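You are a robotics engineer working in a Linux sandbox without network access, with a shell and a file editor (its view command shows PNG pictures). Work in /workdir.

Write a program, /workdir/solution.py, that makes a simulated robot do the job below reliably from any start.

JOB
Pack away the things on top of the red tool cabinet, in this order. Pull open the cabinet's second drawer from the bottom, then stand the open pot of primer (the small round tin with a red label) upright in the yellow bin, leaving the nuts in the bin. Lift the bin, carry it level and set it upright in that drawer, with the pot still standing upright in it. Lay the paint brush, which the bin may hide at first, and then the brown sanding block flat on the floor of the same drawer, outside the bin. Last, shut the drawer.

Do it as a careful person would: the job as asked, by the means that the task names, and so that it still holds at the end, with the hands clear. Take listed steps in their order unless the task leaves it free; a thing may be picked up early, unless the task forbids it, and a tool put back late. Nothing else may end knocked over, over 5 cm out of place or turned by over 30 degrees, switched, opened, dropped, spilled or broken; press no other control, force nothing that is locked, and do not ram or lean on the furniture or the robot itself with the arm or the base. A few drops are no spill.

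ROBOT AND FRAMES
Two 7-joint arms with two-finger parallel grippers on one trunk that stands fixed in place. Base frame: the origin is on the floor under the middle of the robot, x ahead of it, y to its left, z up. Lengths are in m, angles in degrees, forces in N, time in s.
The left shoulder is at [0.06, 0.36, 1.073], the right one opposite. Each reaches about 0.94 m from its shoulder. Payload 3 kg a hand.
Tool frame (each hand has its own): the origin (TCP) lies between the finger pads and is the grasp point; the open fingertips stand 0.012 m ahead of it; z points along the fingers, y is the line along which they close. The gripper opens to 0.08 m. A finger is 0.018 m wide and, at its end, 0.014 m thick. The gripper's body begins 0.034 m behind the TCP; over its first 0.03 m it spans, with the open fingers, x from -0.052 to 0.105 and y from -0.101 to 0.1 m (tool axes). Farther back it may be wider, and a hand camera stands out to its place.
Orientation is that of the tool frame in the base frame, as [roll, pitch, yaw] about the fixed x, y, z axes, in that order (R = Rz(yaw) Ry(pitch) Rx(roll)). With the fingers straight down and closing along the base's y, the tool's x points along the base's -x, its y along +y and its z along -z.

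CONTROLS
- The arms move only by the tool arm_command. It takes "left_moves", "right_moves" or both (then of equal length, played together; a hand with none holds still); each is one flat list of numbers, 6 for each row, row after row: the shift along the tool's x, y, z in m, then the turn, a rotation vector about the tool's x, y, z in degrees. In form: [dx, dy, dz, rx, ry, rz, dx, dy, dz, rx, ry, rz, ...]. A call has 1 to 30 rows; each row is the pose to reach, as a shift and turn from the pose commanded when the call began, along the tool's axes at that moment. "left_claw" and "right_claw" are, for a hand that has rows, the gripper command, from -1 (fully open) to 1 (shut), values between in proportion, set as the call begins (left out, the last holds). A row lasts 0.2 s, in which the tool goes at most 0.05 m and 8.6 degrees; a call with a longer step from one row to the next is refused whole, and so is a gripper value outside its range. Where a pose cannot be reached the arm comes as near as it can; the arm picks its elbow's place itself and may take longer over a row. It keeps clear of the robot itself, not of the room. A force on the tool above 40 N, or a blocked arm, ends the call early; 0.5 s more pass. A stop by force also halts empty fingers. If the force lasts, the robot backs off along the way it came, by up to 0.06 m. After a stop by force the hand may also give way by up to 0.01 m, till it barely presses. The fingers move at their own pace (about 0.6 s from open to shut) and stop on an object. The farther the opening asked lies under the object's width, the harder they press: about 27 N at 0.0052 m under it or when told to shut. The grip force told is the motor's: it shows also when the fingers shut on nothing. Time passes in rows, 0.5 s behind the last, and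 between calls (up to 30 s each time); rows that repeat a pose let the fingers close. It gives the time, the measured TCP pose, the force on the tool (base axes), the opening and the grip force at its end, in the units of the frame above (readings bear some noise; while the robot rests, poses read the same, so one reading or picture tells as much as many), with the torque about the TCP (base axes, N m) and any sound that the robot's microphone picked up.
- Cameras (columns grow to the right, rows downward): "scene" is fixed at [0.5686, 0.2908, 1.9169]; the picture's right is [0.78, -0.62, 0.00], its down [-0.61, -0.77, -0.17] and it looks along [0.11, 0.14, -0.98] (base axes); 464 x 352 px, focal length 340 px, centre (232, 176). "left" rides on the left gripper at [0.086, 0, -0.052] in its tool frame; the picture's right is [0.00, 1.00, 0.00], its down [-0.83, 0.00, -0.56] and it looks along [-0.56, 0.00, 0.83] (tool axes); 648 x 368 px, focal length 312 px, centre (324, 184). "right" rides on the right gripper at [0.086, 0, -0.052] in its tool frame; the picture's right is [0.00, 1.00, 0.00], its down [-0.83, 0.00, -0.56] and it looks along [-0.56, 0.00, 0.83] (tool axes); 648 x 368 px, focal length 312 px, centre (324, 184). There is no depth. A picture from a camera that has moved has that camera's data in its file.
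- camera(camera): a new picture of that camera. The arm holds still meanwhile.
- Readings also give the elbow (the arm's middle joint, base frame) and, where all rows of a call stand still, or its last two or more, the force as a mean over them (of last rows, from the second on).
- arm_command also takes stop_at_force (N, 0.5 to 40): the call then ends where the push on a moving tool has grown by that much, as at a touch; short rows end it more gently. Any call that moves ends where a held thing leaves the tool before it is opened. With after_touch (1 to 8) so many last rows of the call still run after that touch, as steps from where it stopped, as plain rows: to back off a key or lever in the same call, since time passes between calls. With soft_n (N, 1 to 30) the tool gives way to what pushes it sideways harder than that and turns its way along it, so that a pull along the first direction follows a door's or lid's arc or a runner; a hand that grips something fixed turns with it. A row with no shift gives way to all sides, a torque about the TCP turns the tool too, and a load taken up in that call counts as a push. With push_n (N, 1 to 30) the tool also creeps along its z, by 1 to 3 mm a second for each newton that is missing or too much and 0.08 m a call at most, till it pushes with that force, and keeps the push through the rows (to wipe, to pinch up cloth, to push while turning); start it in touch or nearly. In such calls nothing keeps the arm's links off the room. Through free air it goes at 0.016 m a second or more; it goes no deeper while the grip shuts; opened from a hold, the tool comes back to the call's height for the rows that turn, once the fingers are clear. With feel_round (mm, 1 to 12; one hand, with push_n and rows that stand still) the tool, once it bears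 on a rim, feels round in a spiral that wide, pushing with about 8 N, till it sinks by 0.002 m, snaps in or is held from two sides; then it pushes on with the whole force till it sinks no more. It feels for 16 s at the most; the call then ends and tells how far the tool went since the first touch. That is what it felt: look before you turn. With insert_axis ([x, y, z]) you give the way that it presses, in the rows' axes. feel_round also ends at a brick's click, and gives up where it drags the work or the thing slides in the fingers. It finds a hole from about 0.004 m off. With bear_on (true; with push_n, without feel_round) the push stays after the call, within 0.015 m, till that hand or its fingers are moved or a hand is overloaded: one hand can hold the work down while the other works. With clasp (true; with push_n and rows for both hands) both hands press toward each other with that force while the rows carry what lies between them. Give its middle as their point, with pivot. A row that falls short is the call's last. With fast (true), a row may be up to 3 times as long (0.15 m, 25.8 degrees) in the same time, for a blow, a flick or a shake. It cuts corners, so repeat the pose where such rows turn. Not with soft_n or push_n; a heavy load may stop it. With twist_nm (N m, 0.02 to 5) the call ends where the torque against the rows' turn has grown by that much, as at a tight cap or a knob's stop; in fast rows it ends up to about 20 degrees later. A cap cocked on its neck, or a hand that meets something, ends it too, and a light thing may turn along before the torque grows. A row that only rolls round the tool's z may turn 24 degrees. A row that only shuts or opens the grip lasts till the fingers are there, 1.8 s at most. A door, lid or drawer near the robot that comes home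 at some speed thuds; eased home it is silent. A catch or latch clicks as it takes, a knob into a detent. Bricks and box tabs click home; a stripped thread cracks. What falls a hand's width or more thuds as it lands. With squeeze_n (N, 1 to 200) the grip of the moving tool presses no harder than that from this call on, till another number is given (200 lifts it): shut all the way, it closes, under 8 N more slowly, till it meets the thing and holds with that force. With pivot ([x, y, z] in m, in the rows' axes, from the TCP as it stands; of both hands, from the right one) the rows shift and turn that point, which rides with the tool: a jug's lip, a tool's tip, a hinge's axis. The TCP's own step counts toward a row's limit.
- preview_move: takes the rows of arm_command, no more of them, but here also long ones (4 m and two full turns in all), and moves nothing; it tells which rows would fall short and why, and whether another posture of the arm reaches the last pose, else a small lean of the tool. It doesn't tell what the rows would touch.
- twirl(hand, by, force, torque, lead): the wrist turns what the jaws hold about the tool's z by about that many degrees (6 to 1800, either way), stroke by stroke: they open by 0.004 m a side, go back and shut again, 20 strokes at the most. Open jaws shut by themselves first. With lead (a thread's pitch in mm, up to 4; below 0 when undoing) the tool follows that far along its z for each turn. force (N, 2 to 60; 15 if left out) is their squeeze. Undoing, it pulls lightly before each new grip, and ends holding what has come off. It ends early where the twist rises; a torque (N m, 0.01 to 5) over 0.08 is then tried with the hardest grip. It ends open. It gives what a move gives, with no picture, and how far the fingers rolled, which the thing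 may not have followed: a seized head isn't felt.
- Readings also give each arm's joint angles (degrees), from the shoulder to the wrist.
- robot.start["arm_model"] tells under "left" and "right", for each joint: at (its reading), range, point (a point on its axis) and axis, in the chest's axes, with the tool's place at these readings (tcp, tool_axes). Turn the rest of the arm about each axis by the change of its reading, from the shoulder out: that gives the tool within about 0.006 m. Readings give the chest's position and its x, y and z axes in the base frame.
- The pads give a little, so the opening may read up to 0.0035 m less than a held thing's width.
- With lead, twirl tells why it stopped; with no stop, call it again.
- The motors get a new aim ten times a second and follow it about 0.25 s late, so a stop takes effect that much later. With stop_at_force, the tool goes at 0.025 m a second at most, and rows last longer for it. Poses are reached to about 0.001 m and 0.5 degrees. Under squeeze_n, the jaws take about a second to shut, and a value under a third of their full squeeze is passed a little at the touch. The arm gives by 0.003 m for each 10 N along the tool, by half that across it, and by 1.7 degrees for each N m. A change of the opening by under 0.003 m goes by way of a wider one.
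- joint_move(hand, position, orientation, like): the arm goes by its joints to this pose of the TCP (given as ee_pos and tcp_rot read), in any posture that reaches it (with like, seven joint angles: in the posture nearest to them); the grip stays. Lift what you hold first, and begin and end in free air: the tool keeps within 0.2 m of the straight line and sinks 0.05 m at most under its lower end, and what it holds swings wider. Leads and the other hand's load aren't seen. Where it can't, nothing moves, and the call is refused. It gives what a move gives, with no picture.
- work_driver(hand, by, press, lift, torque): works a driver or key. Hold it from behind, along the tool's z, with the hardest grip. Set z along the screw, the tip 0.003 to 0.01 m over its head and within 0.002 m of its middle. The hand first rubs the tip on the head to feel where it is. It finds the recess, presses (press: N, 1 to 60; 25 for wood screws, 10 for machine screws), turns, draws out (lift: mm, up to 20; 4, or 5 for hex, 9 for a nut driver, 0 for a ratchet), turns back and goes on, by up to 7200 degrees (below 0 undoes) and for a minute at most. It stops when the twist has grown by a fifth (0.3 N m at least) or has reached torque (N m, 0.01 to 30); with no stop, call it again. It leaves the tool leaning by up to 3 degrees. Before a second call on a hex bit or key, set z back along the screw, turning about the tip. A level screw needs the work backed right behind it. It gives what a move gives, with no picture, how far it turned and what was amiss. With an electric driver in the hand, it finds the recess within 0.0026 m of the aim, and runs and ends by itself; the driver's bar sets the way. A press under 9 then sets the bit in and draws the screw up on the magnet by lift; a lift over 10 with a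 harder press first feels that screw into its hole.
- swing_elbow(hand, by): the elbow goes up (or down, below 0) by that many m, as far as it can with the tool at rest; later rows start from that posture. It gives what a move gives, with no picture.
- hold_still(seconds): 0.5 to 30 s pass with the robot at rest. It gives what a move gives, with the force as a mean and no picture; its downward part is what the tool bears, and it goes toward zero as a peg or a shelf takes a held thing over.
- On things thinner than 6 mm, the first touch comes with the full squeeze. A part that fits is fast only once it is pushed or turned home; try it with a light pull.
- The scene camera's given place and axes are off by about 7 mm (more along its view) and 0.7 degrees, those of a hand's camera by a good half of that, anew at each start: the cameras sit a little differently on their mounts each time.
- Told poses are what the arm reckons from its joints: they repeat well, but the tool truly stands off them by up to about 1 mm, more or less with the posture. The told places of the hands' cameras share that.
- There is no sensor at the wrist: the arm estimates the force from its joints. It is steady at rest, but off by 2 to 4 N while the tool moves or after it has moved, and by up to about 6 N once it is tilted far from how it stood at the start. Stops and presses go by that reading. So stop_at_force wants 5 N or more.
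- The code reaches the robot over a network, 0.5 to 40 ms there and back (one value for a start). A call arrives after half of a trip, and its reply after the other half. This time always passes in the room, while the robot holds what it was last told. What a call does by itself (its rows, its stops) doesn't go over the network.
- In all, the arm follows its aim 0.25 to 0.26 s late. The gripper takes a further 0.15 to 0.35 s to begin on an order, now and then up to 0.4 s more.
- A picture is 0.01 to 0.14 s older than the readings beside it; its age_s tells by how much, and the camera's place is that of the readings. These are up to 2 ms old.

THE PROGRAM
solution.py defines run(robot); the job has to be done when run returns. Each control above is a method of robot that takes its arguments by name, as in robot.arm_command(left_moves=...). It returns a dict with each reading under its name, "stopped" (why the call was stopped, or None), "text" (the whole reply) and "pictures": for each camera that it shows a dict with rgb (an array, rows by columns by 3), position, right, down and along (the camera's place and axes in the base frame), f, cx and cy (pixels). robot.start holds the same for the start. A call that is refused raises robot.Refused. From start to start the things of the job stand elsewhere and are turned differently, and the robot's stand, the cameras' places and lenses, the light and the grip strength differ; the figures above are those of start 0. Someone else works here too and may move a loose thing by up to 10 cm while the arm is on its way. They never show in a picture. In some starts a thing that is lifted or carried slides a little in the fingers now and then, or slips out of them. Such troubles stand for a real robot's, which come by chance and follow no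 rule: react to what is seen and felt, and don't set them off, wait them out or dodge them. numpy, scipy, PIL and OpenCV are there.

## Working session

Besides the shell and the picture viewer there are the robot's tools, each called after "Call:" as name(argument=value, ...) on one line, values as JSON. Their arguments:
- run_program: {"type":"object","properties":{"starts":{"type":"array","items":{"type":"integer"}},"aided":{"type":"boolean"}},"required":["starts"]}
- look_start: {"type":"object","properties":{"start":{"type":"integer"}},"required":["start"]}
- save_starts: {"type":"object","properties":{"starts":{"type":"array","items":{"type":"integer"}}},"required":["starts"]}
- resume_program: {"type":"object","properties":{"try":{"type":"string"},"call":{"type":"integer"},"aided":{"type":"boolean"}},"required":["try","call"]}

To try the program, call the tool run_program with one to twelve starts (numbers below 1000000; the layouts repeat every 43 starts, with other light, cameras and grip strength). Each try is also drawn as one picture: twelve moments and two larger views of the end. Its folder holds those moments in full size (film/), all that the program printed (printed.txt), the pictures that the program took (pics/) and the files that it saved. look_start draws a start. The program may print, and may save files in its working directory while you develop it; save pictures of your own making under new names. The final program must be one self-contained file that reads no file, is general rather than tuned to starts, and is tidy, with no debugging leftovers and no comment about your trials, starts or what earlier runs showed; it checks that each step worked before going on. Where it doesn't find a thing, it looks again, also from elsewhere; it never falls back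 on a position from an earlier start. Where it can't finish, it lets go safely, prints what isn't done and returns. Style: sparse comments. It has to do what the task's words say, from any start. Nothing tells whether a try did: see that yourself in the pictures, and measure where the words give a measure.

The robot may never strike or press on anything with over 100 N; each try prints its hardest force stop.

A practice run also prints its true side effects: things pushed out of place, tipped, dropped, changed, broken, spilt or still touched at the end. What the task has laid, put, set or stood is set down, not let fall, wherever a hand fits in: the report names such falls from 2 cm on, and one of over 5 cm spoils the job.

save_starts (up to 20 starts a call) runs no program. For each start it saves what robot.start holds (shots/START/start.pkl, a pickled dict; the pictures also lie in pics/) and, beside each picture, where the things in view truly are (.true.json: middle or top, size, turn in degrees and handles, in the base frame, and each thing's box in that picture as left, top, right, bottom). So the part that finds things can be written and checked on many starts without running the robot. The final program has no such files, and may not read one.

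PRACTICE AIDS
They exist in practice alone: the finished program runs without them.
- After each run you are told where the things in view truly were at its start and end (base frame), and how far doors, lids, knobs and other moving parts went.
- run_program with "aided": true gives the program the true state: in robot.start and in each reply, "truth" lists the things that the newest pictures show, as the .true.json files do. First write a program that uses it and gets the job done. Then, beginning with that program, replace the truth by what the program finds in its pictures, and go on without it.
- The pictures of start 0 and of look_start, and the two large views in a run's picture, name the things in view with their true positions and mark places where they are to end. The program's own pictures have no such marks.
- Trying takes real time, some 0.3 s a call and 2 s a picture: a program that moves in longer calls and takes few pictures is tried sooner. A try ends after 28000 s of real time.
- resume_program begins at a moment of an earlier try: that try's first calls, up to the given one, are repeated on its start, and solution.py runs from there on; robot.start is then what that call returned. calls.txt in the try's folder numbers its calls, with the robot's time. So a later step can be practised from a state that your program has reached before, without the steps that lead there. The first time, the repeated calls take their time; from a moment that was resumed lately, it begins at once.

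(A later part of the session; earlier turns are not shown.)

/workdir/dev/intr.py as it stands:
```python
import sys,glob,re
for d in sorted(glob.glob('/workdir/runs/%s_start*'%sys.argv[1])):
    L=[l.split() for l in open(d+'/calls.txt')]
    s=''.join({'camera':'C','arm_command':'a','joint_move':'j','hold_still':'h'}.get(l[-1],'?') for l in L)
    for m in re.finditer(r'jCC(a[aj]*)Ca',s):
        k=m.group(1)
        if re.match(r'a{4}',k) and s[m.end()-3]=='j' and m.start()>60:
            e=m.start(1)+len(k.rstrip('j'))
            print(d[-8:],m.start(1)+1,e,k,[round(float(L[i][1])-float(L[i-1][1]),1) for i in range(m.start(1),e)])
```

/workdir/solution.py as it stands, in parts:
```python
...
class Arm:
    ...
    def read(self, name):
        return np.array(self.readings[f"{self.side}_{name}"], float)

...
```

Call:
run_program(starts=[247,248,249,250,251,252,253,254,255,256,257,258])

```text
start 247: the program ran to its end; ended at 503 s after 278 calls; force stops 0; side effects: none; picture: runs/061_start247/film.png
truly, at the start (base frame, m): fifth tool cabinet drawer middle [0.715, -0.3, 0.433], slid to 0.0 (shut 0.0, open 0.375); primer pot middle [0.768, -0.546, 0.997], turned -79.0 degrees; nut bin top [0.71, -0.3, 0.964], turned -180.0 degrees; nut bin middle [0.71, -0.3, 1.022], turned -180.0 degrees; paint brush middle [0.956, -0.457, 0.968], turned 125.0 degrees; sanding block middle [0.797, -0.077, 0.975], turned 121.0 degrees; nut middle [0.716, -0.336, 0.968], turned 42.0 degrees; nut middle [0.756, -0.378, 0.968], turned 41.0 degrees; nut middle [0.749, -0.28, 0.968], turned 14.0 degrees
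truly, at the end (base frame, m): fifth tool cabinet drawer middle [0.715, -0.3, 0.433], slid to -0.0 (shut 0.0, open 0.375); primer pot middle [0.768, -0.107, 0.415], turned 55.0 degrees; nut bin middle [0.766, -0.11, 0.429], turned -90.0 degrees; paint brush middle [0.797, -0.496, 0.374], turned 31.0 degrees; sanding block middle [0.768, -0.371, 0.381], turned 90.0 degrees
truly, parts that move: fifth tool cabinet drawer slides from 0 (shut) to 375 (open) mm: 0 at the start, 0 to 365.5 on the way, -0 at the end; top tool cabinet drawer slides from 0 (shut) to 375 (open) mm: 0 at the start, 0 to 0 on the way, 0 at the end; second tool cabinet drawer slides from 0 (shut) to 375 (open) mm: 0 at the start, 0 to 0 on the way, 0 at the end; third tool cabinet drawer slides from 0 (shut) to 375 (open) mm: 0 at the start, 0 to 0 on the way, 0 at the end; fourth tool cabinet drawer slides from 0 (shut) to 375 (open) mm: 0 at the start, 0 to 0 on the way, 0 at the end; bottom tool cabinet drawer slides from 0 (shut) to 375 (open) mm: 0 at the start, 0 to 0 on the way, 0 at the end; press lever turns from 0 (shut) to 86 (open) degrees: -0 at the start, -0 to -0 on the way, -0 at the end; right steel cupboard door turns from 0 (shut) to 105 (open) degrees: 0 at the start, 0 to 0 on the way, 0 at the end
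All things are packed away and the drawer is shut.

start 248: the program ran to its end; ended at 571 s after 310 calls; force stops 0; side effects: none; picture: runs/061_start248/film.png
truly, at the start (base frame, m): fifth tool cabinet drawer middle [0.715, 0.05, 0.433], slid to 0.0 (shut 0.0, open 0.375); primer pot middle [0.893, -0.09, 0.997], turned -101.0 degrees; nut bin top [0.71, 0.05, 0.964], turned -180.0 degrees; nut bin middle [0.71, 0.05, 1.022], turned -180.0 degrees; paint brush middle [0.933, 0.092, 0.968], turned -165.0 degrees; sanding block middle [0.659, 0.338, 0.975], turned -177.0 degrees; nut middle [0.757, 0.099, 0.968], turned 51.0 degrees; top tool cabinet drawer middle [0.721, 0.05, 0.872], slid to 0.0 (shut 0.0, open 0.375)
truly, at the end (base frame, m): fifth tool cabinet drawer middle [0.715, 0.05, 0.433], slid to -0.0 (shut 0.0, open 0.375); nut bin middle [0.77, -0.146, 0.429], turned 90.0 degrees; paint brush middle [0.71, 0.117, 0.374], turned -58.0 degrees; sanding block middle [0.798, 0.2, 0.381], turned -180.0 degrees
truly, parts that move: fifth tool cabinet drawer slides from 0 (shut) to 375 (open) mm: 0 at the start, 0 to 367 on the way, -0 at the end; top tool cabinet drawer slides from 0 (shut) to 375 (open) mm: 0 at the start, 0 to 0 on the way, 0 at the end; right steel cupboard door turns from 0 (shut) to 105 (open) degrees: 0 at the start, 0 to 0 on the way, 0 at the end; fourth tool cabinet drawer slides from 0 (shut) to 375 (open) mm: 0 at the start, 0 to 0 on the way, 0 at the end; third tool cabinet drawer slides from 0 (shut) to 375 (open) mm: 0 at the start, 0 to 0 on the way, 0 at the end; second tool cabinet drawer slides from 0 (shut) to 375 (open) mm: 0 at the start, 0 to 0 on the way, 0 at the end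; bottom tool cabinet drawer slides from 0 (shut) to 375 (open) mm: 0 at the start, 0 to 0 on the way, 0 at the end
All things are packed away and the drawer is shut.

start 249: the program ran to its end; ended at 443 s after 238 calls; force stops 0; side effects: none; picture: runs/061_start249/film.png
truly, at the start (base frame, m): fifth tool cabinet drawer middle [0.682, 0.329, 0.433], slid to 0.0 (shut 0.0, open 0.375); primer pot middle [0.968, 0.251, 0.997], turned -47.0 degrees; nut bin top [0.679, 0.325, 0.964], turned -135.0 degrees; nut bin middle [0.679, 0.325, 1.022], turned -135.0 degrees; paint brush middle [0.781, 0.494, 0.968], turned 93.0 degrees; sanding block middle [0.634, 0.596, 0.975], turned -39.0 degrees; nut middle [0.678, 0.278, 0.968], turned 99.0 degrees; nut middle [0.723, 0.272, 0.968], turned 61.0 degrees; nut middle [0.671, 0.329, 0.968], turned 87.0 degrees; nut middle [0.709, 0.304, 0.968], turned 87.0 degrees; nut middle [0.643, 0.362, 0.968], turned 46.0 degrees; nut middle [0.721, 0.328, 0.968], turned 71.0 degrees; nut middle [0.766, 0.303, 0.968], turned 86.0 degrees; nut middle [0.693, 0.367, 0.968], turned 59.0 degrees; nut middle [0.678, 0.393, 0.968], turned 96.0 degrees; top tool cabinet drawer middle [0.687, 0.333, 0.872], slid to 0.0 (shut 0.0, open 0.375)
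truly, at the end (base frame, m): fifth tool cabinet drawer middle [0.682, 0.329, 0.433], slid to -0.0 (shut 0.0, open 0.375); sanding block middle [0.627, 0.457, 0.381], turned -45.0 degrees
truly, parts that move: fifth tool cabinet drawer slides from 0 (shut) to 375 (open) mm: 0 at the start, 0 to 367.6 on the way, -0 at the end; top tool cabinet drawer slides from 0 (shut) to 375 (open) mm: 0 at the start, 0 to 0 on the way, 0 at the end; second tool cabinet drawer slides from 0 (shut) to 375 (open) mm: 0 at the start, 0 to 0 on the way, 0 at the end; third tool cabinet drawer slides from 0 (shut) to 375 (open) mm: 0 at the start, 0 to 0 on the way, 0 at the end; fourth tool cabinet drawer slides from 0 (shut) to 375 (open) mm: 0 at the start, 0 to 0 on the way, 0 at the end; bottom tool cabinet drawer slides from 0 (shut) to 375 (open) mm: 0 at the start, 0 to 0 on the way, 0 at the end
All things are packed away and the drawer is shut.

start 250: the program ran to its end; ended at 709 s after 357 calls; force stops 0; side effects: none; picture: runs/061_start250/film.png
truly, at the start (base frame, m): fifth tool cabinet drawer middle [0.715, 0.05, 0.433], slid to 0.0 (shut 0.0, open 0.375); primer pot middle [0.862, -0.195, 0.997], turned -62.0 degrees; nut bin top [0.731, 0.039, 0.964], turned 159.0 degrees; nut bin middle [0.731, 0.039, 1.022], turned 159.0 degrees; paint brush middle [0.886, 0.238, 0.968], turned 88.0 degrees; sanding block middle [0.774, 0.279, 0.975], turned -135.0 degrees; nut middle [0.746, -0.05, 0.968], turned 20.0 degrees; nut middle [0.723, 0.003, 0.968], turned 21.0 degrees; nut middle [0.751, 0.002, 0.968], turned 5.0 degrees; nut middle [0.713, 0.112, 0.968], turned 9.0 degrees; nut middle [0.731, 0.048, 0.968], turned 21.0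 degrees; nut middle [0.693, 0.066, 0.968], turned 27.0 degrees; nut middle [0.775, 0.043, 0.968], turned -7.0 degrees; nut middle [0.75, 0.087, 0.968], turned -20.0 degrees; nut middle [0.792, 0.068, 0.968], turned 30.0 degrees; top tool cabinet drawer middle [0.721, 0.05, 0.872], slid to 0.0 (shut 0.0, open 0.375)
truly, at the end (base frame, m): fifth tool cabinet drawer middle [0.715, 0.05, 0.433], slid to -0.0 (shut 0.0, open 0.375); primer pot middle [0.769, -0.149, 0.415], turned 167.0 degrees; nut bin middle [0.768, -0.145, 0.429], turned 90.0 degrees; paint brush middle [0.766, 0.222, 0.374], turned 0.0 degrees; sanding block middle [0.769, 0.102, 0.381], turned -180.0 degrees
truly, parts that move: fifth tool cabinet drawer slides from 0 (shut) to 375 (open) mm: 0 at the start, 0 to 363.1 on the way, -0 at the end; top tool cabinet drawer slides from 0 (shut) to 375 (open) mm: 0 at the start, 0 to 0 on the way, 0 at the end; second tool cabinet drawer slides from 0 (shut) to 375 (open) mm: 0 at the start, 0 to 0 on the way, 0 at the end; third tool cabinet drawer slides from 0 (shut) to 375 (open) mm: 0 at the start, 0 to 0 on the way, 0 at the end; fourth tool cabinet drawer slides from 0 (shut) to 375 (open) mm: 0 at the start, 0 to 0 on the way, 0 at the end; bottom tool cabinet drawer slides from 0 (shut) to 375 (open) mm: 0 at the start, 0 to 0 on the way, 0 at the end; right steel cupboard door turns from 0 (shut) to 105 (open) degrees: 0 at the start, 0 to 0 on the way, 0 at the end
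All things are packed away and the drawer is shut.

start 251: the program ran to its end; ended at 525 s after 286 calls; force stops 0; side effects: none; picture: runs/061_start251/film.png
truly, at the start (base frame, m): fifth tool cabinet drawer middle [0.715, 0.25, 0.433], slid to 0.0 (shut 0.0, open 0.375); primer pot middle [0.676, 0.001, 0.997], turned -18.0 degrees; nut bin top [0.71, 0.25, 0.964], turned -180.0 degrees; nut bin middle [0.71, 0.25, 1.022], turned -180.0 degrees; paint brush middle [0.926, 0.192, 0.968], turned 128.0 degrees; sanding block middle [0.828, 0.47, 0.975], turned 160.0 degrees; nut middle [0.667, 0.311, 0.968], turned 30.0 degrees; nut middle [0.703, 0.181, 0.968], turned 16.0 degrees; nut middle [0.676, 0.217, 0.968], turned 54.0 degrees; nut middle [0.716, 0.213, 0.968], turned 42.0 degrees; nut middle [0.71, 0.301, 0.968], turned 1.0 degrees; nut middle [0.756, 0.172, 0.968], turned 41.0 degrees; nut middle [0.707, 0.258, 0.968], turned 42.0 degrees; nut middle [0.742, 0.222, 0.968], turned 26.0 degrees; nut middle [0.749, 0.269, 0.968], turned 14.0 degrees; nut middle [0.757, 0.299, 0.968], turned 51.0 degrees
truly, at the end (base frame, m): fifth tool cabinet drawer middle [0.715, 0.25, 0.433], slid to -0.0 (shut 0.0, open 0.375); paint brush middle [0.766, 0.422, 0.374], turned -180.0 degrees; sanding block middle [0.766, 0.3, 0.381], turned -90.0 degrees; press ram middle [0.57, -0.47, 1.146], slid to 0.0 (shut 0.0, open 0.045); press die middle [0.57, -0.47, 1.018], slid to -0.0 (shut 0.0, open 0.007)
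truly, parts that move: fifth tool cabinet drawer slides from 0 (shut) to 375 (open) mm: 0 at the start, 0 to 367.2 on the way, -0 at the end; right steel cupboard door turns from 0 (shut) to 105 (open) degrees: 0 at the start, 0 to 0 on the way, 0 at the end; top tool cabinet drawer slides from 0 (shut) to 375 (open) mm: 0 at the start, 0 to 0 on the way, 0 at the end; fourth tool cabinet drawer slides from 0 (shut) to 375 (open) mm: 0 at the start, 0 to 0 on the way, 0 at the end; third tool cabinet drawer slides from 0 (shut) to 375 (open) mm: 0 at the start, 0 to 0 on the way, 0 at the end; second tool cabinet drawer slides from 0 (shut) to 375 (open) mm: 0 at the start, 0 to 0 on the way, 0 at the end; bottom tool cabinet drawer slides from 0 (shut) to 375 (open) mm: 0 at the start, 0 to 0 on the way, 0 at the end; press ram slides from 0 (shut) to 45 (open) mm: 0 at the start, 0 to 0 on the way, 0 at the end
All things are packed away and the drawer is shut.

start 252: the program ran to its end; ended at 457 s after 264 calls; force stops 0; side effects: none; picture: runs/061_start252/film.png
truly, at the start (base frame, m): fifth tool cabinet drawer middle [0.715, -0.05, 0.433], slid to 0.0 (shut 0.0, open 0.375); primer pot middle [0.931, -0.249, 0.997], turned 111.0 degrees; nut bin top [0.727, -0.093, 0.964], turned -2.0 degrees; nut bin middle [0.727, -0.093, 1.022], turned -2.0 degrees; paint brush middle [0.929, -0.087, 0.968], turned 0.0 degrees; sanding block middle [0.834, 0.178, 0.975], turned -62.0 degrees; nut middle [0.725, -0.144, 0.968], turned 179.0 degrees; nut middle [0.767, -0.156, 0.968], turned -152.0 degrees; nut middle [0.73, -0.101, 0.968], turned -140.0 degrees; nut middle [0.722, -0.056, 0.968], turned -140.0 degrees; nut middle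 [0.771, -0.106, 0.968], turned -134.0 degrees; nut middle [0.771, -0.025, 0.968], turned -142.0 degrees; top tool cabinet drawer middle [0.721, -0.05, 0.872], slid to 0.0 (shut 0.0, open 0.375)
truly, at the end (base frame, m): fifth tool cabinet drawer middle [0.715, -0.05, 0.433], slid to -0.0 (shut 0.0, open 0.375); nut bin middle [0.768, -0.238, 0.429], turned -90.0 degrees; paint brush middle [0.709, 0.027, 0.374], turned 119.0 degrees; sanding block middle [0.799, 0.104, 0.381], turned 0.0 degrees
truly, parts that move: fifth tool cabinet drawer slides from 0 (shut) to 375 (open) mm: 0 at the start, 0 to 369.7 on the way, -0 at the end; top tool cabinet drawer slides from 0 (shut) to 375 (open) mm: 0 at the start, 0 to 0 on the way, 0 at the end; second tool cabinet drawer slides from 0 (shut) to 375 (open) mm: 0 at the start, 0 to 0 on the way, 0 at the end; third tool cabinet drawer slides from 0 (shut) to 375 (open) mm: 0 at the start, 0 to 0 on the way, 0 at the end; fourth tool cabinet drawer slides from 0 (shut) to 375 (open) mm: 0 at the start, 0 to 0 on the way, 0 at the end; bottom tool cabinet drawer slides from 0 (shut) to 375 (open) mm: 0 at the start, 0 to 0 on the way, 0 at the end; right steel cupboard door turns from 0 (shut) to 105 (open) degrees: 0 at the start, 0 to 0 on the way, 0 at the end
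All things are packed away and the drawer is shut.

start 253: the program ran to its end; ended at 638 s after 344 calls; force stops 0; side effects: none; picture: runs/061_start253/film.png
truly, at the start (base frame, m): fifth tool cabinet drawer middle [0.765, 0.1, 0.433], slid to 0.0 (shut 0.0, open 0.375); primer pot middle [0.807, -0.143, 0.997], turned -100.0 degrees; nut bin top [0.822, 0.048, 0.964], turned -88.0 degrees; nut bin middle [0.822, 0.048, 1.022], turned -88.0 degrees; paint brush middle [0.958, 0.253, 0.968], turned 73.0 degrees; sanding block middle [0.812, 0.281, 0.975], turned 175.0 degrees
truly, at the end (base frame, m): fifth tool cabinet drawer middle [0.765, 0.1, 0.433], slid to -0.0 (shut 0.0, open 0.375); sanding block middle [0.818, 0.15, 0.381], turned 90.0 degrees
truly, parts that move: fifth tool cabinet drawer slides from 0 (shut) to 375 (open) mm: 0 at the start, 0 to 365.9 on the way, -0 at the end; top tool cabinet drawer slides from 0 (shut) to 375 (open) mm: 0 at the start, 0 to 0 on the way, 0 at the end; second tool cabinet drawer slides from 0 (shut) to 375 (open) mm: 0 at the start, 0 to 0 on the way, 0 at the end; third tool cabinet drawer slides from 0 (shut) to 375 (open) mm: 0 at the start, 0 to 0 on the way, 0 at the end; fourth tool cabinet drawer slides from 0 (shut) to 375 (open) mm: 0 at the start, 0 to 0 on the way, 0 at the end; bottom tool cabinet drawer slides from 0 (shut) to 375 (open) mm: 0 at the start, 0 to 0 on the way, 0 at the end; press lever turns from 0 (shut) to 86 (open) degrees: -0 at the start, -0 to -0 on the way, -0 at the end; press ram slides from 0 (shut) to 45 (open) mm: 0 at the start, 0 to 0 on the way, 0 at the end
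All things are packed away and the drawer is shut.

start 254: the program ran to its end; ended at 512 s after 283 calls; force stops 0; side effects: none; picture: runs/061_start254/film.png
truly, at the start (base frame, m): fifth tool cabinet drawer middle [0.715, 0.15, 0.433], slid to 0.0 (shut 0.0, open 0.375); primer pot middle [0.659, -0.079, 0.997], turned -76.0 degrees; nut bin middle [0.71, 0.15, 1.022], turned -180.0 degrees; paint brush middle [0.895, 0.125, 0.968], turned 75.0 degrees; sanding block middle [0.856, 0.429, 0.975], turned -163.0 degrees; nut middle [0.757, 0.199, 0.968], turned 51.0 degrees; top tool cabinet drawer middle [0.721, 0.15, 0.872], slid to 0.0 (shut 0.0, open 0.375)
truly, at the end (base frame, m): fifth tool cabinet drawer middle [0.715, 0.15, 0.433], slid to -0.0 (shut 0.0, open 0.375); sanding block middle [0.767, 0.361, 0.381], turned -90.0 degrees
truly, parts that move: fifth tool cabinet drawer slides from 0 (shut) to 375 (open) mm: 0 at the start, 0 to 369.1 on the way, -0 at the end; top tool cabinet drawer slides from 0 (shut) to 375 (open) mm: 0 at the start, 0 to 0 on the way, 0 at the end; press lever turns from 0 (shut) to 86 (open) degrees: -0 at the start, -0 to -0 on the way, -0 at the end; press ram slides from 0 (shut) to 45 (open) mm: 0 at the start, 0 to 0 on the way, 0 at the end; second tool cabinet drawer slides from 0 (shut) to 375 (open) mm: 0 at the start, 0 to 0 on the way, 0 at the end; third tool cabinet drawer slides from 0 (shut) to 375 (open) mm: 0 at the start, 0 to 0 on the way, 0 at the end; fourth tool cabinet drawer slides from 0 (shut) to 375 (open) mm: 0 at the start, 0 to 0 on the way, 0 at the end; bottom tool cabinet drawer slides from 0 (shut) to 375 (open) mm: 0 at the start, 0 to 0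 on the way, 0 at the end
All things are packed away and the drawer is shut.

start 255: the program ran to its end; ended at 608 s after 328 calls; force stops 0; side effects: none; picture: runs/061_start255/film.png
truly, at the start (base frame, m): fifth tool cabinet drawer middle [0.715, -0.05, 0.433], slid to 0.0 (shut 0.0, open 0.375); primer pot middle [0.717, -0.26, 0.997], turned 57.0 degrees; nut bin top [0.751, -0.042, 0.964], turned 93.0 degrees; nut bin middle [0.751, -0.042, 1.022], turned 93.0 degrees; paint brush middle [0.946, -0.115, 0.968], turned 110.0 degrees; sanding block middle [0.745, 0.162, 0.975], turned -133.0 degrees; nut middle [0.802, -0.04, 0.968], turned -87.0 degrees; top tool cabinet drawer middle [0.721, -0.05, 0.872], slid to 0.0 (shut 0.0, open 0.375); nut middle [0.81, 0.004, 0.968], turned -57.0 degrees
truly, at the end (base frame, m): fifth tool cabinet drawer middle [0.715, -0.05, 0.433], slid to -0.0 (shut 0.0, open 0.375); nut bin middle [0.772, -0.244, 0.429], turned -89.0 degrees; paint brush middle [0.767, -0.04, 0.374], turned -180.0 degrees; sanding block middle [0.768, 0.1, 0.381], turned 180.0 degrees
truly, parts that move: fifth tool cabinet drawer slides from 0 (shut) to 375 (open) mm: 0 at the start, 0 to 366.6 on the way, -0 at the end; top tool cabinet drawer slides from 0 (shut) to 375 (open) mm: 0 at the start, 0 to 0 on the way, 0 at the end; second tool cabinet drawer slides from 0 (shut) to 375 (open) mm: 0 at the start, 0 to 0 on the way, 0 at the end; third tool cabinet drawer slides from 0 (shut) to 375 (open) mm: 0 at the start, 0 to 0 on the way, 0 at the end; fourth tool cabinet drawer slides from 0 (shut) to 375 (open) mm: 0 at the start, 0 to 0 on the way, 0 at the end; bottom tool cabinet drawer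 slides from 0 (shut) to 375 (open) mm: 0 at the start, 0 to 0 on the way, 0 at the end; right steel cupboard door turns from 0 (shut) to 105 (open) degrees: 0 at the start, 0 to 0 on the way, 0 at the end
All things are packed away and the drawer is shut.

start 256: the program ran to its end; ended at 501 s after 295 calls; force stops 0; side effects: none; picture: runs/061_start256/film.png
truly, at the start (base frame, m): fifth tool cabinet drawer middle [0.715, -0.05, 0.433], slid to 0.0 (shut 0.0, open 0.375); primer pot middle [0.928, -0.264, 0.997], turned 178.0 degrees; nut bin top [0.71, -0.05, 0.964], turned -180.0 degrees; nut bin middle [0.71, -0.05, 1.022], turned -180.0 degrees; paint brush middle [0.911, 0.168, 0.968], turned -82.0 degrees; sanding block middle [0.765, 0.192, 0.975], turned 180.0 degrees; nut middle [0.716, -0.087, 0.968], turned 42.0 degrees; nut middle [0.756, -0.128, 0.968], turned 41.0 degrees; nut middle [0.742, -0.078, 0.968], turned 26.0 degrees; nut middle [0.71, 0.001, 0.968], turned 1.0 degrees; nut middle [0.749, -0.031, 0.968], turned 14.0 degrees; nut middle [0.757, -0.001, 0.968], turned 51.0 degrees; top tool cabinet drawer middle [0.721, -0.05, 0.872], slid to 0.0 (shut 0.0, open 0.375)
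truly, at the end (base frame, m): fifth tool cabinet drawer middle [0.715, -0.05, 0.433], slid to -0.0 (shut 0.0, open 0.375); paint brush middle [0.706, 0.047, 0.374], turned -120.0 degrees
truly, parts that move: fifth tool cabinet drawer slides from 0 (shut) to 375 (open) mm: 0 at the start, 0 to 365.1 on the way, -0 at the end; top tool cabinet drawer slides from 0 (shut) to 375 (open) mm: 0 at the start, 0 to 0 on the way, 0 at the end; second tool cabinet drawer slides from 0 (shut) to 375 (open) mm: 0 at the start, 0 to 0 on the way, 0 at the end; third tool cabinet drawer slides from 0 (shut) to 375 (open) mm: 0 at the start, 0 to 0 on the way, 0 at the end; fourth tool cabinet drawer slides from 0 (shut) to 375 (open) mm: 0 at the start, 0 to 0 on the way, 0 at the end; bottom tool cabinet drawer slides from 0 (shut) to 375 (open) mm: 0 at the start, 0 to 0 on the way, 0 at the end; right steel cupboard door turns from 0 (shut) to 105 (open) degrees: 0 at the start, 0 to 0 on the way, 0 at the end
All things are packed away and the drawer is shut.

start 257: the program ran to its end; ended at 492 s after 289 calls; force stops 0; side effects: none; picture: runs/061_start257/film.png
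truly, at the start (base frame, m): fifth tool cabinet drawer middle [0.715, 0.05, 0.433], slid to 0.0 (shut 0.0, open 0.375); primer pot middle [0.809, -0.175, 0.997], turned 1.0 degrees; nut bin top [0.71, 0.05, 0.964], turned -180.0 degrees; nut bin middle [0.71, 0.05, 1.022], turned -180.0 degrees; paint brush middle [0.911, 0.195, 0.968], turned -66.0 degrees; sanding block middle [0.71, 0.247, 0.975], turned 80.0 degrees; top tool cabinet drawer middle [0.721, 0.05, 0.872], slid to 0.0 (shut 0.0, open 0.375)
truly, at the end (base frame, m): fifth tool cabinet drawer middle [0.715, 0.05, 0.433], slid to -0.0 (shut 0.0, open 0.375); nut bin middle [0.768, -0.139, 0.429], turned 90.0 degrees; paint brush middle [0.71, 0.126, 0.374], turned 119.0 degrees; sanding block middle [0.798, 0.184, 0.381], turned 90.0 degrees
truly, parts that move: fifth tool cabinet drawer slides from 0 (shut) to 375 (open) mm: 0 at the start, 0 to 367.9 on the way, -0 at the end; top tool cabinet drawer slides from 0 (shut) to 375 (open) mm: 0 at the start, 0 to 0 on the way, 0 at the end; second tool cabinet drawer slides from 0 (shut) to 375 (open) mm: 0 at the start, 0 to 0 on the way, 0 at the end; third tool cabinet drawer slides from 0 (shut) to 375 (open) mm: 0 at the start, 0 to 0 on the way, 0 at the end; fourth tool cabinet drawer slides from 0 (shut) to 375 (open) mm: 0 at the start, 0 to 0 on the way, 0 at the end; bottom tool cabinet drawer slides from 0 (shut) to 375 (open) mm: 0 at the start, 0 to 0 on the way, 0 at the end; right steel cupboard door turns from 0 (shut) to 105 (open) degrees: 0 at the start, 0 to 0 on the way, 0 at the end
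All things are packed away and the drawer is shut.

start 258: the program ran to its end; ended at 442 s after 248 calls; force stops 0; side effects: none; picture: runs/061_start258/film.png
truly, at the start (base frame, m): fifth tool cabinet drawer middle [0.682, 0.399, 0.433], slid to 0.0 (shut 0.0, open 0.375); primer pot middle [0.947, 0.402, 0.997], turned -55.0 degrees; nut bin top [0.643, 0.395, 0.964], turned 41.0 degrees; nut bin middle [0.643, 0.395, 1.022], turned 41.0 degrees; paint brush middle [0.793, 0.643, 0.968], turned -46.0 degrees; sanding block middle [0.561, 0.606, 0.975], turned 178.0 degrees; nut middle [0.604, 0.451, 0.968], turned -123.0 degrees; nut middle [0.615, 0.418, 0.968], turned -97.0 degrees; nut middle [0.601, 0.395, 0.968], turned -113.0 degrees; nut middle [0.648, 0.442, 0.968], turned -85.0 degrees; nut middle [0.651, 0.391, 0.968], turned -97.0 degrees; nut middle [0.627, 0.354, 0.968], turned -125.0 degrees; nut middle [0.684, 0.416, 0.968], turned -91.0 degrees; nut middle [0.64, 0.327, 0.968], turned -88.0 degrees; nut middle [0.677, 0.356, 0.968], turned -138.0 degrees; nut middle [0.716, 0.376, 0.968], turned -109.0 degrees
truly, at the end (base frame, m): fifth tool cabinet drawer middle [0.682, 0.399, 0.433], slid to -0.0 (shut 0.0, open 0.375); sanding block middle [0.63, 0.527, 0.381], turned 135.0 degrees
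truly, parts that move: fifth tool cabinet drawer slides from 0 (shut) to 375 (open) mm: 0 at the start, 0 to 366.8 on the way, -0 at the end; top tool cabinet drawer slides from 0 (shut) to 375 (open) mm: 0 at the start, 0 to 0 on the way, 0 at the end; second tool cabinet drawer slides from 0 (shut) to 375 (open) mm: 0 at the start, 0 to 0 on the way, 0 at the end; third tool cabinet drawer slides from 0 (shut) to 375 (open) mm: 0 at the start, 0 to 0 on the way, 0 at the end; fourth tool cabinet drawer slides from 0 (shut) to 375 (open) mm: 0 at the start, 0 to 0 on the way, 0 at the end; bottom tool cabinet drawer slides from 0 (shut) to 375 (open) mm: 0 at the start, 0 to 0 on the way, 0 at the end
All things are packed away and the drawer is shut.
```

```bash
cd /workdir; cat dev/ver.py | head -50; python dev/ver.py 061; python dev/intr.py 061
```

```text
import sys,glob,os,json,re,numpy as np
from PIL import Image, ImageDraw
sys.path.insert(0,'/workdir/dev'); import util
ds=sorted(glob.glob('/workdir/runs/%s_start*'%sys.argv[1])); W=Image.new('RGB',(4*330,3*250))
for i,d in enumerate(ds):
    n=int(d.split('start')[1]); fs=sorted(glob.glob(d+'/pics/*.png')); fs=[f for f in fs if not os.path.basename(f).startswith('000')]
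    last=max(k for k,f in enumerate(fs) if 'scene' not in f); f=fs[last+2]
    cam=json.load(open(f[:-3]+'json')); o,a=util.cab(n%43); a=np.radians(a); R=np.array([[np.cos(a),-np.sin(a)],[np.sin(a),np.cos(a)]])
    def px(x,y):
        p=np.array([*(o+R@[x,y]),.38])-cam['position']; z=p@cam['along']; return p@cam['right']/z*cam['f']+cam['cx'],p@cam['down']/z*cam['f']+cam['cy']
    quad=[*px(.1,.36),*px(-.42,.36),*px(-.42,-.36),*px(.1,-.36)]
    im=Image.open(f).convert('RGB').transform((330,250),Image.QUAD,quad,Image.BICUBIC).point(lambda v:int(255*(v/255)**.7))
    ImageDraw.Draw(im).text((3,3),'%d %s'%(n,os.path.basename(f)),fill=(0,255,0)); W.paste(im,(330*(i%4),250*(i//4)))
    calls=[l.split()[-1] for l in open(d+'/calls.txt')]
    s=''.join({'camera':'C','arm_command':'a','joint_move':'j','hold_still':'h'}.get(c,'?') for c in calls)
    print(n,re.sub('j+','-',s)[30:])
W.save('/tmp/ver.png')
247 -CCaaaaaaaCCaaaa-CCa-CCaaaaaaaaaaaaaaaaa-CCa-Caaaa-Ca-CCaCaaaaaaa-aCCaaaa-CCa-CCaaaaaaa-a-aCCa-aaaa-CCa-aaaaaa-Ca-aaaa-C
248 -CCaaaaaaaCCaaaa-Ca-CCaaaaaaCCaaaa-Ca-CCaaaaaaaaCCaaaa-CCa-CCaaaaaaaaaaaaaa-CCa-CCaaaaaaaaCCaaaa-CCa-CCaaaaa-Ca-CCaaaaaaaCCaaaa-CCa-aaaaaa-Ca-aaaa-C
249 -CCaaaaaaaaCCaaaa-Ca-CCaaaaaaaCCaaaa-CCa-CCaaaaaaa-aaaaaaa-CCa-CCaaaaaaaaCCaaaa-CCa-CCaaaaaaaaCCaaaa-CCa-aaaa-C
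250 -CCaaaaaaaCCaaaa-Ca-CCaaaaaaaa-aCCaaaa-Ca-CCaaaaaaaCCaaaa-CCa-CCaaaaaaaaaaaaaa-CCa-CCaaaaaCCaaaa-Ca-Caaaa-Ca-Caaaa-Ca-CCaaaaaaaaCCaaaa-CCa-CCaaaaaaaaCCaaaa-CCa-aaaaaa-Ca-aaaa-C
251 -CCaaaaaaaCCaaaa-CCa-CCaaaaaaaaaaaaaaa-CCa-Caaaa-Ca-CCaaaaaaaa-a-aCCa-aaaa-CCa-CCaaaaaaa-aa-a-aCCaaaa-CCa-aaaaaa-Ca-aaaa-C
252 -CCaaaaaaaCCaaaa-CCa-CCaaaaaaaaa-aaa-aaaa-CCa-CCaaaaaaaaaaaCCaaaa-CCa-CCaaaaaaaa-aCCaaaa-CCa-aaaaaa-Ca-aaaa-C
253 -CCaaaaaaaaCCaaaa-Ca-CCaaaaaaCCaaaa-Ca-CCaaaaaaaCCaaaa-CCa-CCaaaaaaaaaaaaaa-CCa-Caaaa-Ca-CCaaaaaCCaaaa-Ca-Caaaa-Ca-CCaaaaaaaaCCaaaa-CCa-CCaaaaa-aa-aCCa-aaaaa-CCa-aaaa-C
254 -CCaaaaaa-aaaCCaaaa-CCa-CCaaaaaaaaaaaaaa-CCa-Caaaa-Ca-CCaaaaaaaaCCaaaa-CCa-CCaaaaaaaa-a-aCCaa-aaaa-CCa-aaaaaa-Ca-aaaa-C
255 -CCaaaaaaaaa-Ca-CCaaaaaaaaCCaaaa-Ca-CCaaaaaaaCCaaaa-CCa-CCaaaaaaa-aaaa-aaaa-CCa-Caaaa-Ca-CCaaaaaa-aaa-aCCaaaa-CCa-CCaaaaaaaaCCaaaa-CCa-aaaaaa-Ca-aaaa-C
256 -CCaaaaaaaCCaaaa-CCa-CCaaaaaaaaaaaaaa-CCa-Caaaa-Ca-CCaaaaaCCaaaa-Ca-CCaaaaaaaa-aCCaaaa-CCa-CCaaaaaaaaCCaaaa-CCa-aaaaaa-Ca-aaaa-C
257 -CCaaaaaaCCaaaa-Ca-CCaaaaaaaCCaaaa-CCa-CCaaaaaaa-a-a-aaaaaa-CCa-CCaaaaaaaaaCCaaaa-CCa-CCaaaaaaaaCCaaaa-CCa-aaaaaa-Ca-aaaa-C
258 -CCaaaaaaaCCaaaa-Ca-CCaaaaaaaCCaaaa-CCa-CCaaaaaaaaaaaaaa-CCa-CCaaaaaaaaCCa-a-aaa-CCa-CCaaaaa-aaa-a-a-aCCa-a-aaaa-CCa-aaaa-C
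start248 228 232 aaaaajjj [2.8, 3.0, 0.7, 1.3, 1.3]
start255 81 89 aaaaaaaaajjjjjjj [2.7, 1.5, 3.2, 1.7, 1.5, 1.5, 1.9, 1.7, 1.3]
```

View /tmp/ver.png

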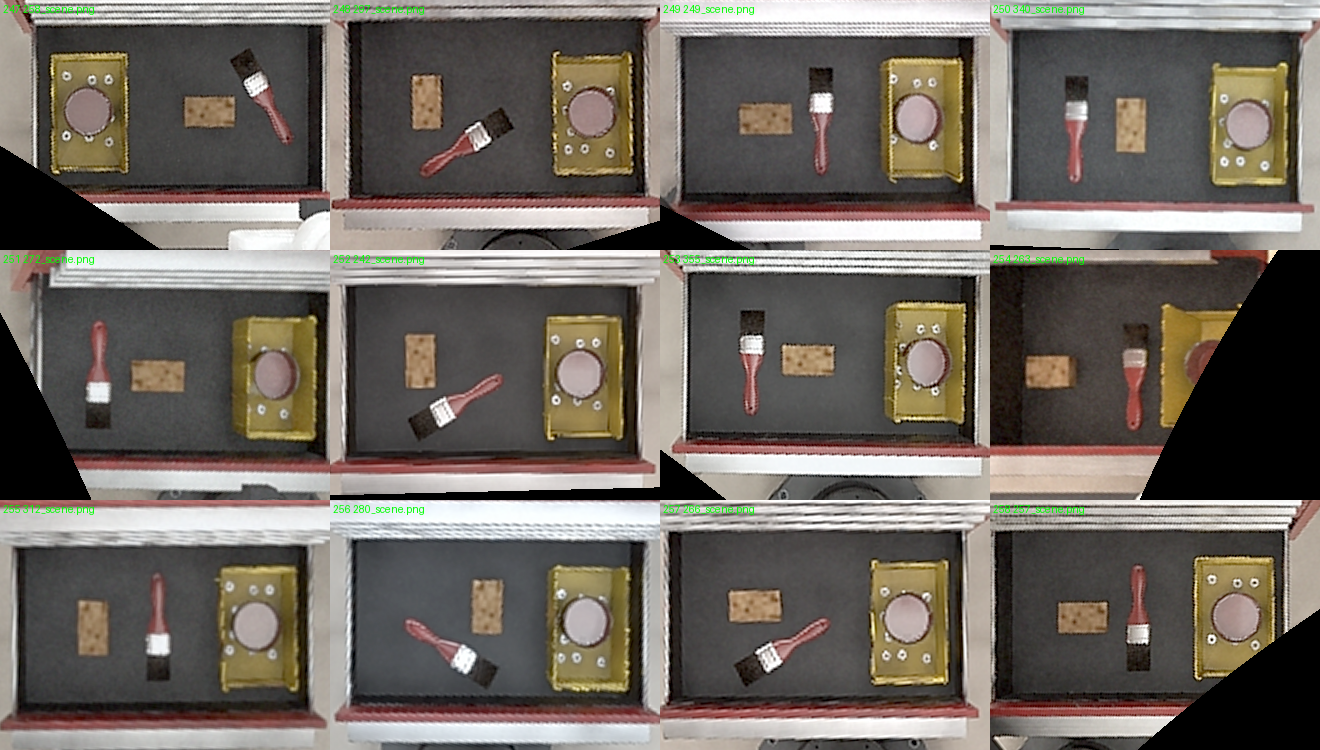

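```bash
cd /workdir; for n in 254 248 255; do echo $n; ls runs/061_start$n/pics/*.png | xargs -n1 basename | tr '\n' ' '; echo; done; sed -n 222,248p runs/061_start248/calls.txt | tr '\n' ';'; echo; sed -n 72,108p runs/061_start255/calls.txt | tr '\n' ';'; cat runs/061_start255/printed.txt
```

```text
254
000_left.png 000_right.png 000_scene.png 002_left.png 003_right.png 004_scene.png 017_scene.png 023_left.png 029_scene.png 030_scene.png 068_scene.png 097_scene.png 098_scene.png 108_scene.png 109_left.png 122_scene.png 123_left.png 134_scene.png 135_scene.png 141_scene.png 142_left.png 168_scene.png 169_scene.png 177_left.png 188_scene.png 195_scene.png 196_left.png 206_scene.png 207_left.png 222_scene.png 223_scene.png 230_scene.png 231_left.png 245_scene.png 246_left.png 262_scene.png 263_scene.png 289_scene.png 318_scene.png 
248
000_left.png 000_right.png 000_scene.png 002_left.png 003_right.png 004_scene.png 011_scene.png 019_left.png 026_scene.png 027_scene.png 062_scene.png 094_scene.png 095_scene.png 105_scene.png 106_left.png 115_scene.png 116_left.png 127_scene.png 135_scene.png 136_right.png 144_scene.png 145_right.png 155_scene.png 163_scene.png 164_left.png 174_scene.png 175_left.png 186_scene.png 187_scene.png 192_scene.png 193_left.png 217_scene.png 218_scene.png 226_scene.png 227_left.png 237_scene.png 238_left.png 252_scene.png 253_scene.png 258_scene.png 259_left.png 268_scene.png 273_scene.png 274_left.png 282_scene.png 283_left.png 296_scene.png 297_scene.png 321_scene.png 344_scene.png 
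255
000_left.png 000_right.png 000_scene.png 002_left.png 003_right.png 004_scene.png 013_scene.png 019_left.png 025_scene.png 026_scene.png 054_scene.png 086_scene.png 087_scene.png 097_scene.png 098_right.png 118_scene.png 126_scene.png 127_right.png 137_scene.png 138_right.png 149_scene.png 160_scene.png 161_right.png 170_scene.png 171_right.png 182_scene.png 183_scene.png 190_scene.png 191_left.png 220_scene.png 221_scene.png 228_right.png 239_scene.png 247_scene.png 248_right.png 263_scene.png 264_right.png 279_scene.png 280_scene.png 286_scene.png 287_left.png 296_scene.png 297_left.png 311_scene.png 312_scene.png 336_scene.png 363_scene.png 
222 415.0 s arm_command;223 417.2 s joint_move;224 418.7 s joint_move;225 420.1 s joint_move;226 420.1 s camera;227 421.3 s camera;228 424.1 s arm_command;229 427.1 s arm_command;230 427.8 s arm_command;231 429.1 s arm_command;232 430.4 s arm_command;233 431.9 s joint_move;234 433.4 s joint_move;235 434.8 s joint_move;236 434.8 s camera;237 442.8 s arm_command;238 444.4 s joint_move;239 446.6 s joint_move;240 448.2 s joint_move;241 448.2 s camera;242 449.1 s camera;243 451.4 s arm_command;244 454.4 s arm_command;245 457.1 s arm_command;246 458.6 s arm_command;247 461.7 s arm_command;248 464.8 s arm_command;
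72 133.4 s arm_command;73 135.0 s joint_move;74 136.3 s joint_move;75 137.6 s joint_move;76 139.1 s joint_move;77 140.8 s joint_move;78 142.3 s joint_move;79 142.4 s camera;80 143.2 s camera;81 145.9 s arm_command;82 147.4 s arm_command;83 150.6 s arm_command;84 152.3 s arm_command;85 153.8 s arm_command;86 155.3 s arm_command;87 157.2 s arm_command;88 158.9 s arm_command;89 160.2 s arm_command;90 162.0 s joint_move;91 163.3 s joint_move;92 165.0 s joint_move;93 166.4 s joint_move;94 167.3 s joint_move;95 169.0 s joint_move;96 170.5 s joint_move;97 170.5 s camera;98 196.2 s arm_command;99 197.7 s joint_move;100 199.2 s joint_move;101 200.6 s joint_move;102 202.1 s joint_move;103 203.5 s joint_move;104 203.6 s camera;105 204.3 s camera;106 206.9 s arm_command;107 208.3 s arm_command;108 211.5 s arm_command;All things are packed away and the drawer is shut.
```

```bash
cd /workdir; python - <<'E'
from PIL import Image, ImageDraw
fs=['254/pics/188_scene','254/pics/207_left','254/pics/246_left','248/pics/259_left','248/pics/268_scene','248/pics/274_left','255/pics/098_right','255/pics/118_scene','255/pics/127_right']
W=Image.new('RGB',(3*500,3*300))
for i,f in enumerate(fs):
    im=Image.open('runs/061_start'+f+'.png').convert('RGB'); im.thumbnail((500,300)); ImageDraw.Draw(im).text((3,3),f,fill=(0,255,0)); W.paste(im,(500*(i%3),300*(i//3)))
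W.save('/tmp/m.png')
E
```

```text
(no output)
```

View /tmp/m.png

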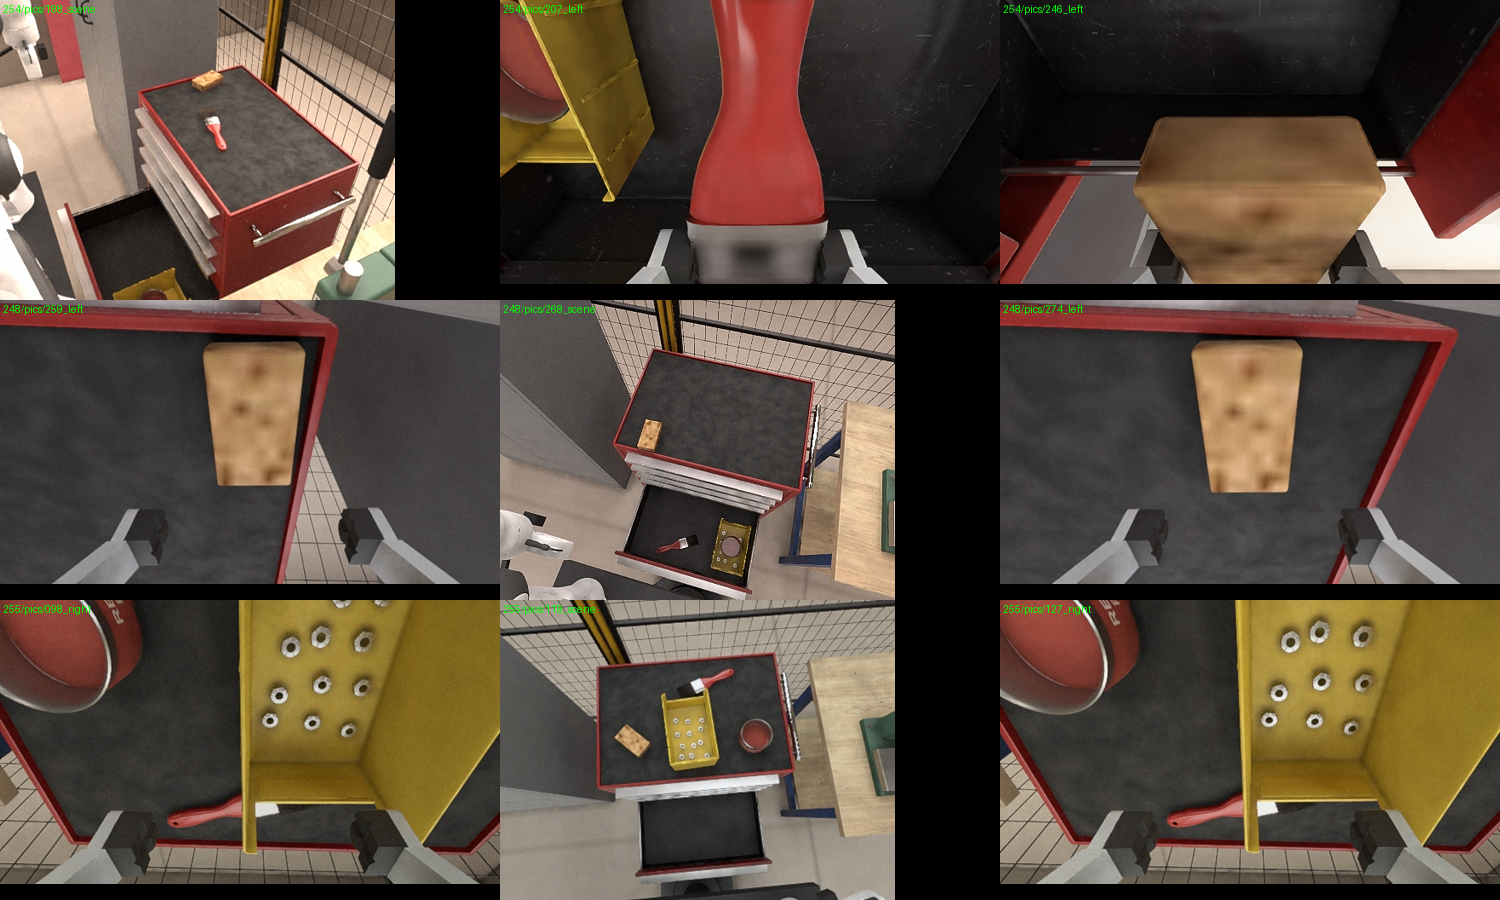

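```bash
cd /workdir; cmp solution.py runs/061_start258/solution.py && echo "same as tested"; python - <<'E'
import ast,re
s=open('solution.py').read(); t=ast.parse(s)
names=[n.name for n in ast.walk(t) if isinstance(n,(ast.FunctionDef,ast.ClassDef))]
names+=[x.id for n in t.body if isinstance(n,ast.Assign) for tg in n.targets for x in ast.walk(tg) if isinstance(x,ast.Name)]
print('unused:',[n for n in set(names) if len(re.findall(r'\b'+n+r'\b',s))<2 and not n.startswith('__')])
print('prints:',re.findall(r'print\(.*',s))
print('file/aid use:',re.findall(r'\b(?:open\(|np\.load|imread|imwrite|pickle|truth|sleep)',s))
E
```

```text
same as tested
unused: []
prints: ['print(f"An arm stays where it is: {trouble}.")', 'print(f"Stopped: {trouble}. Not done: {\', \'.join(name for name, _ in steps[i:])}.")', 'print("All things are packed away and the drawer is shut.")']
file/aid use: []
```

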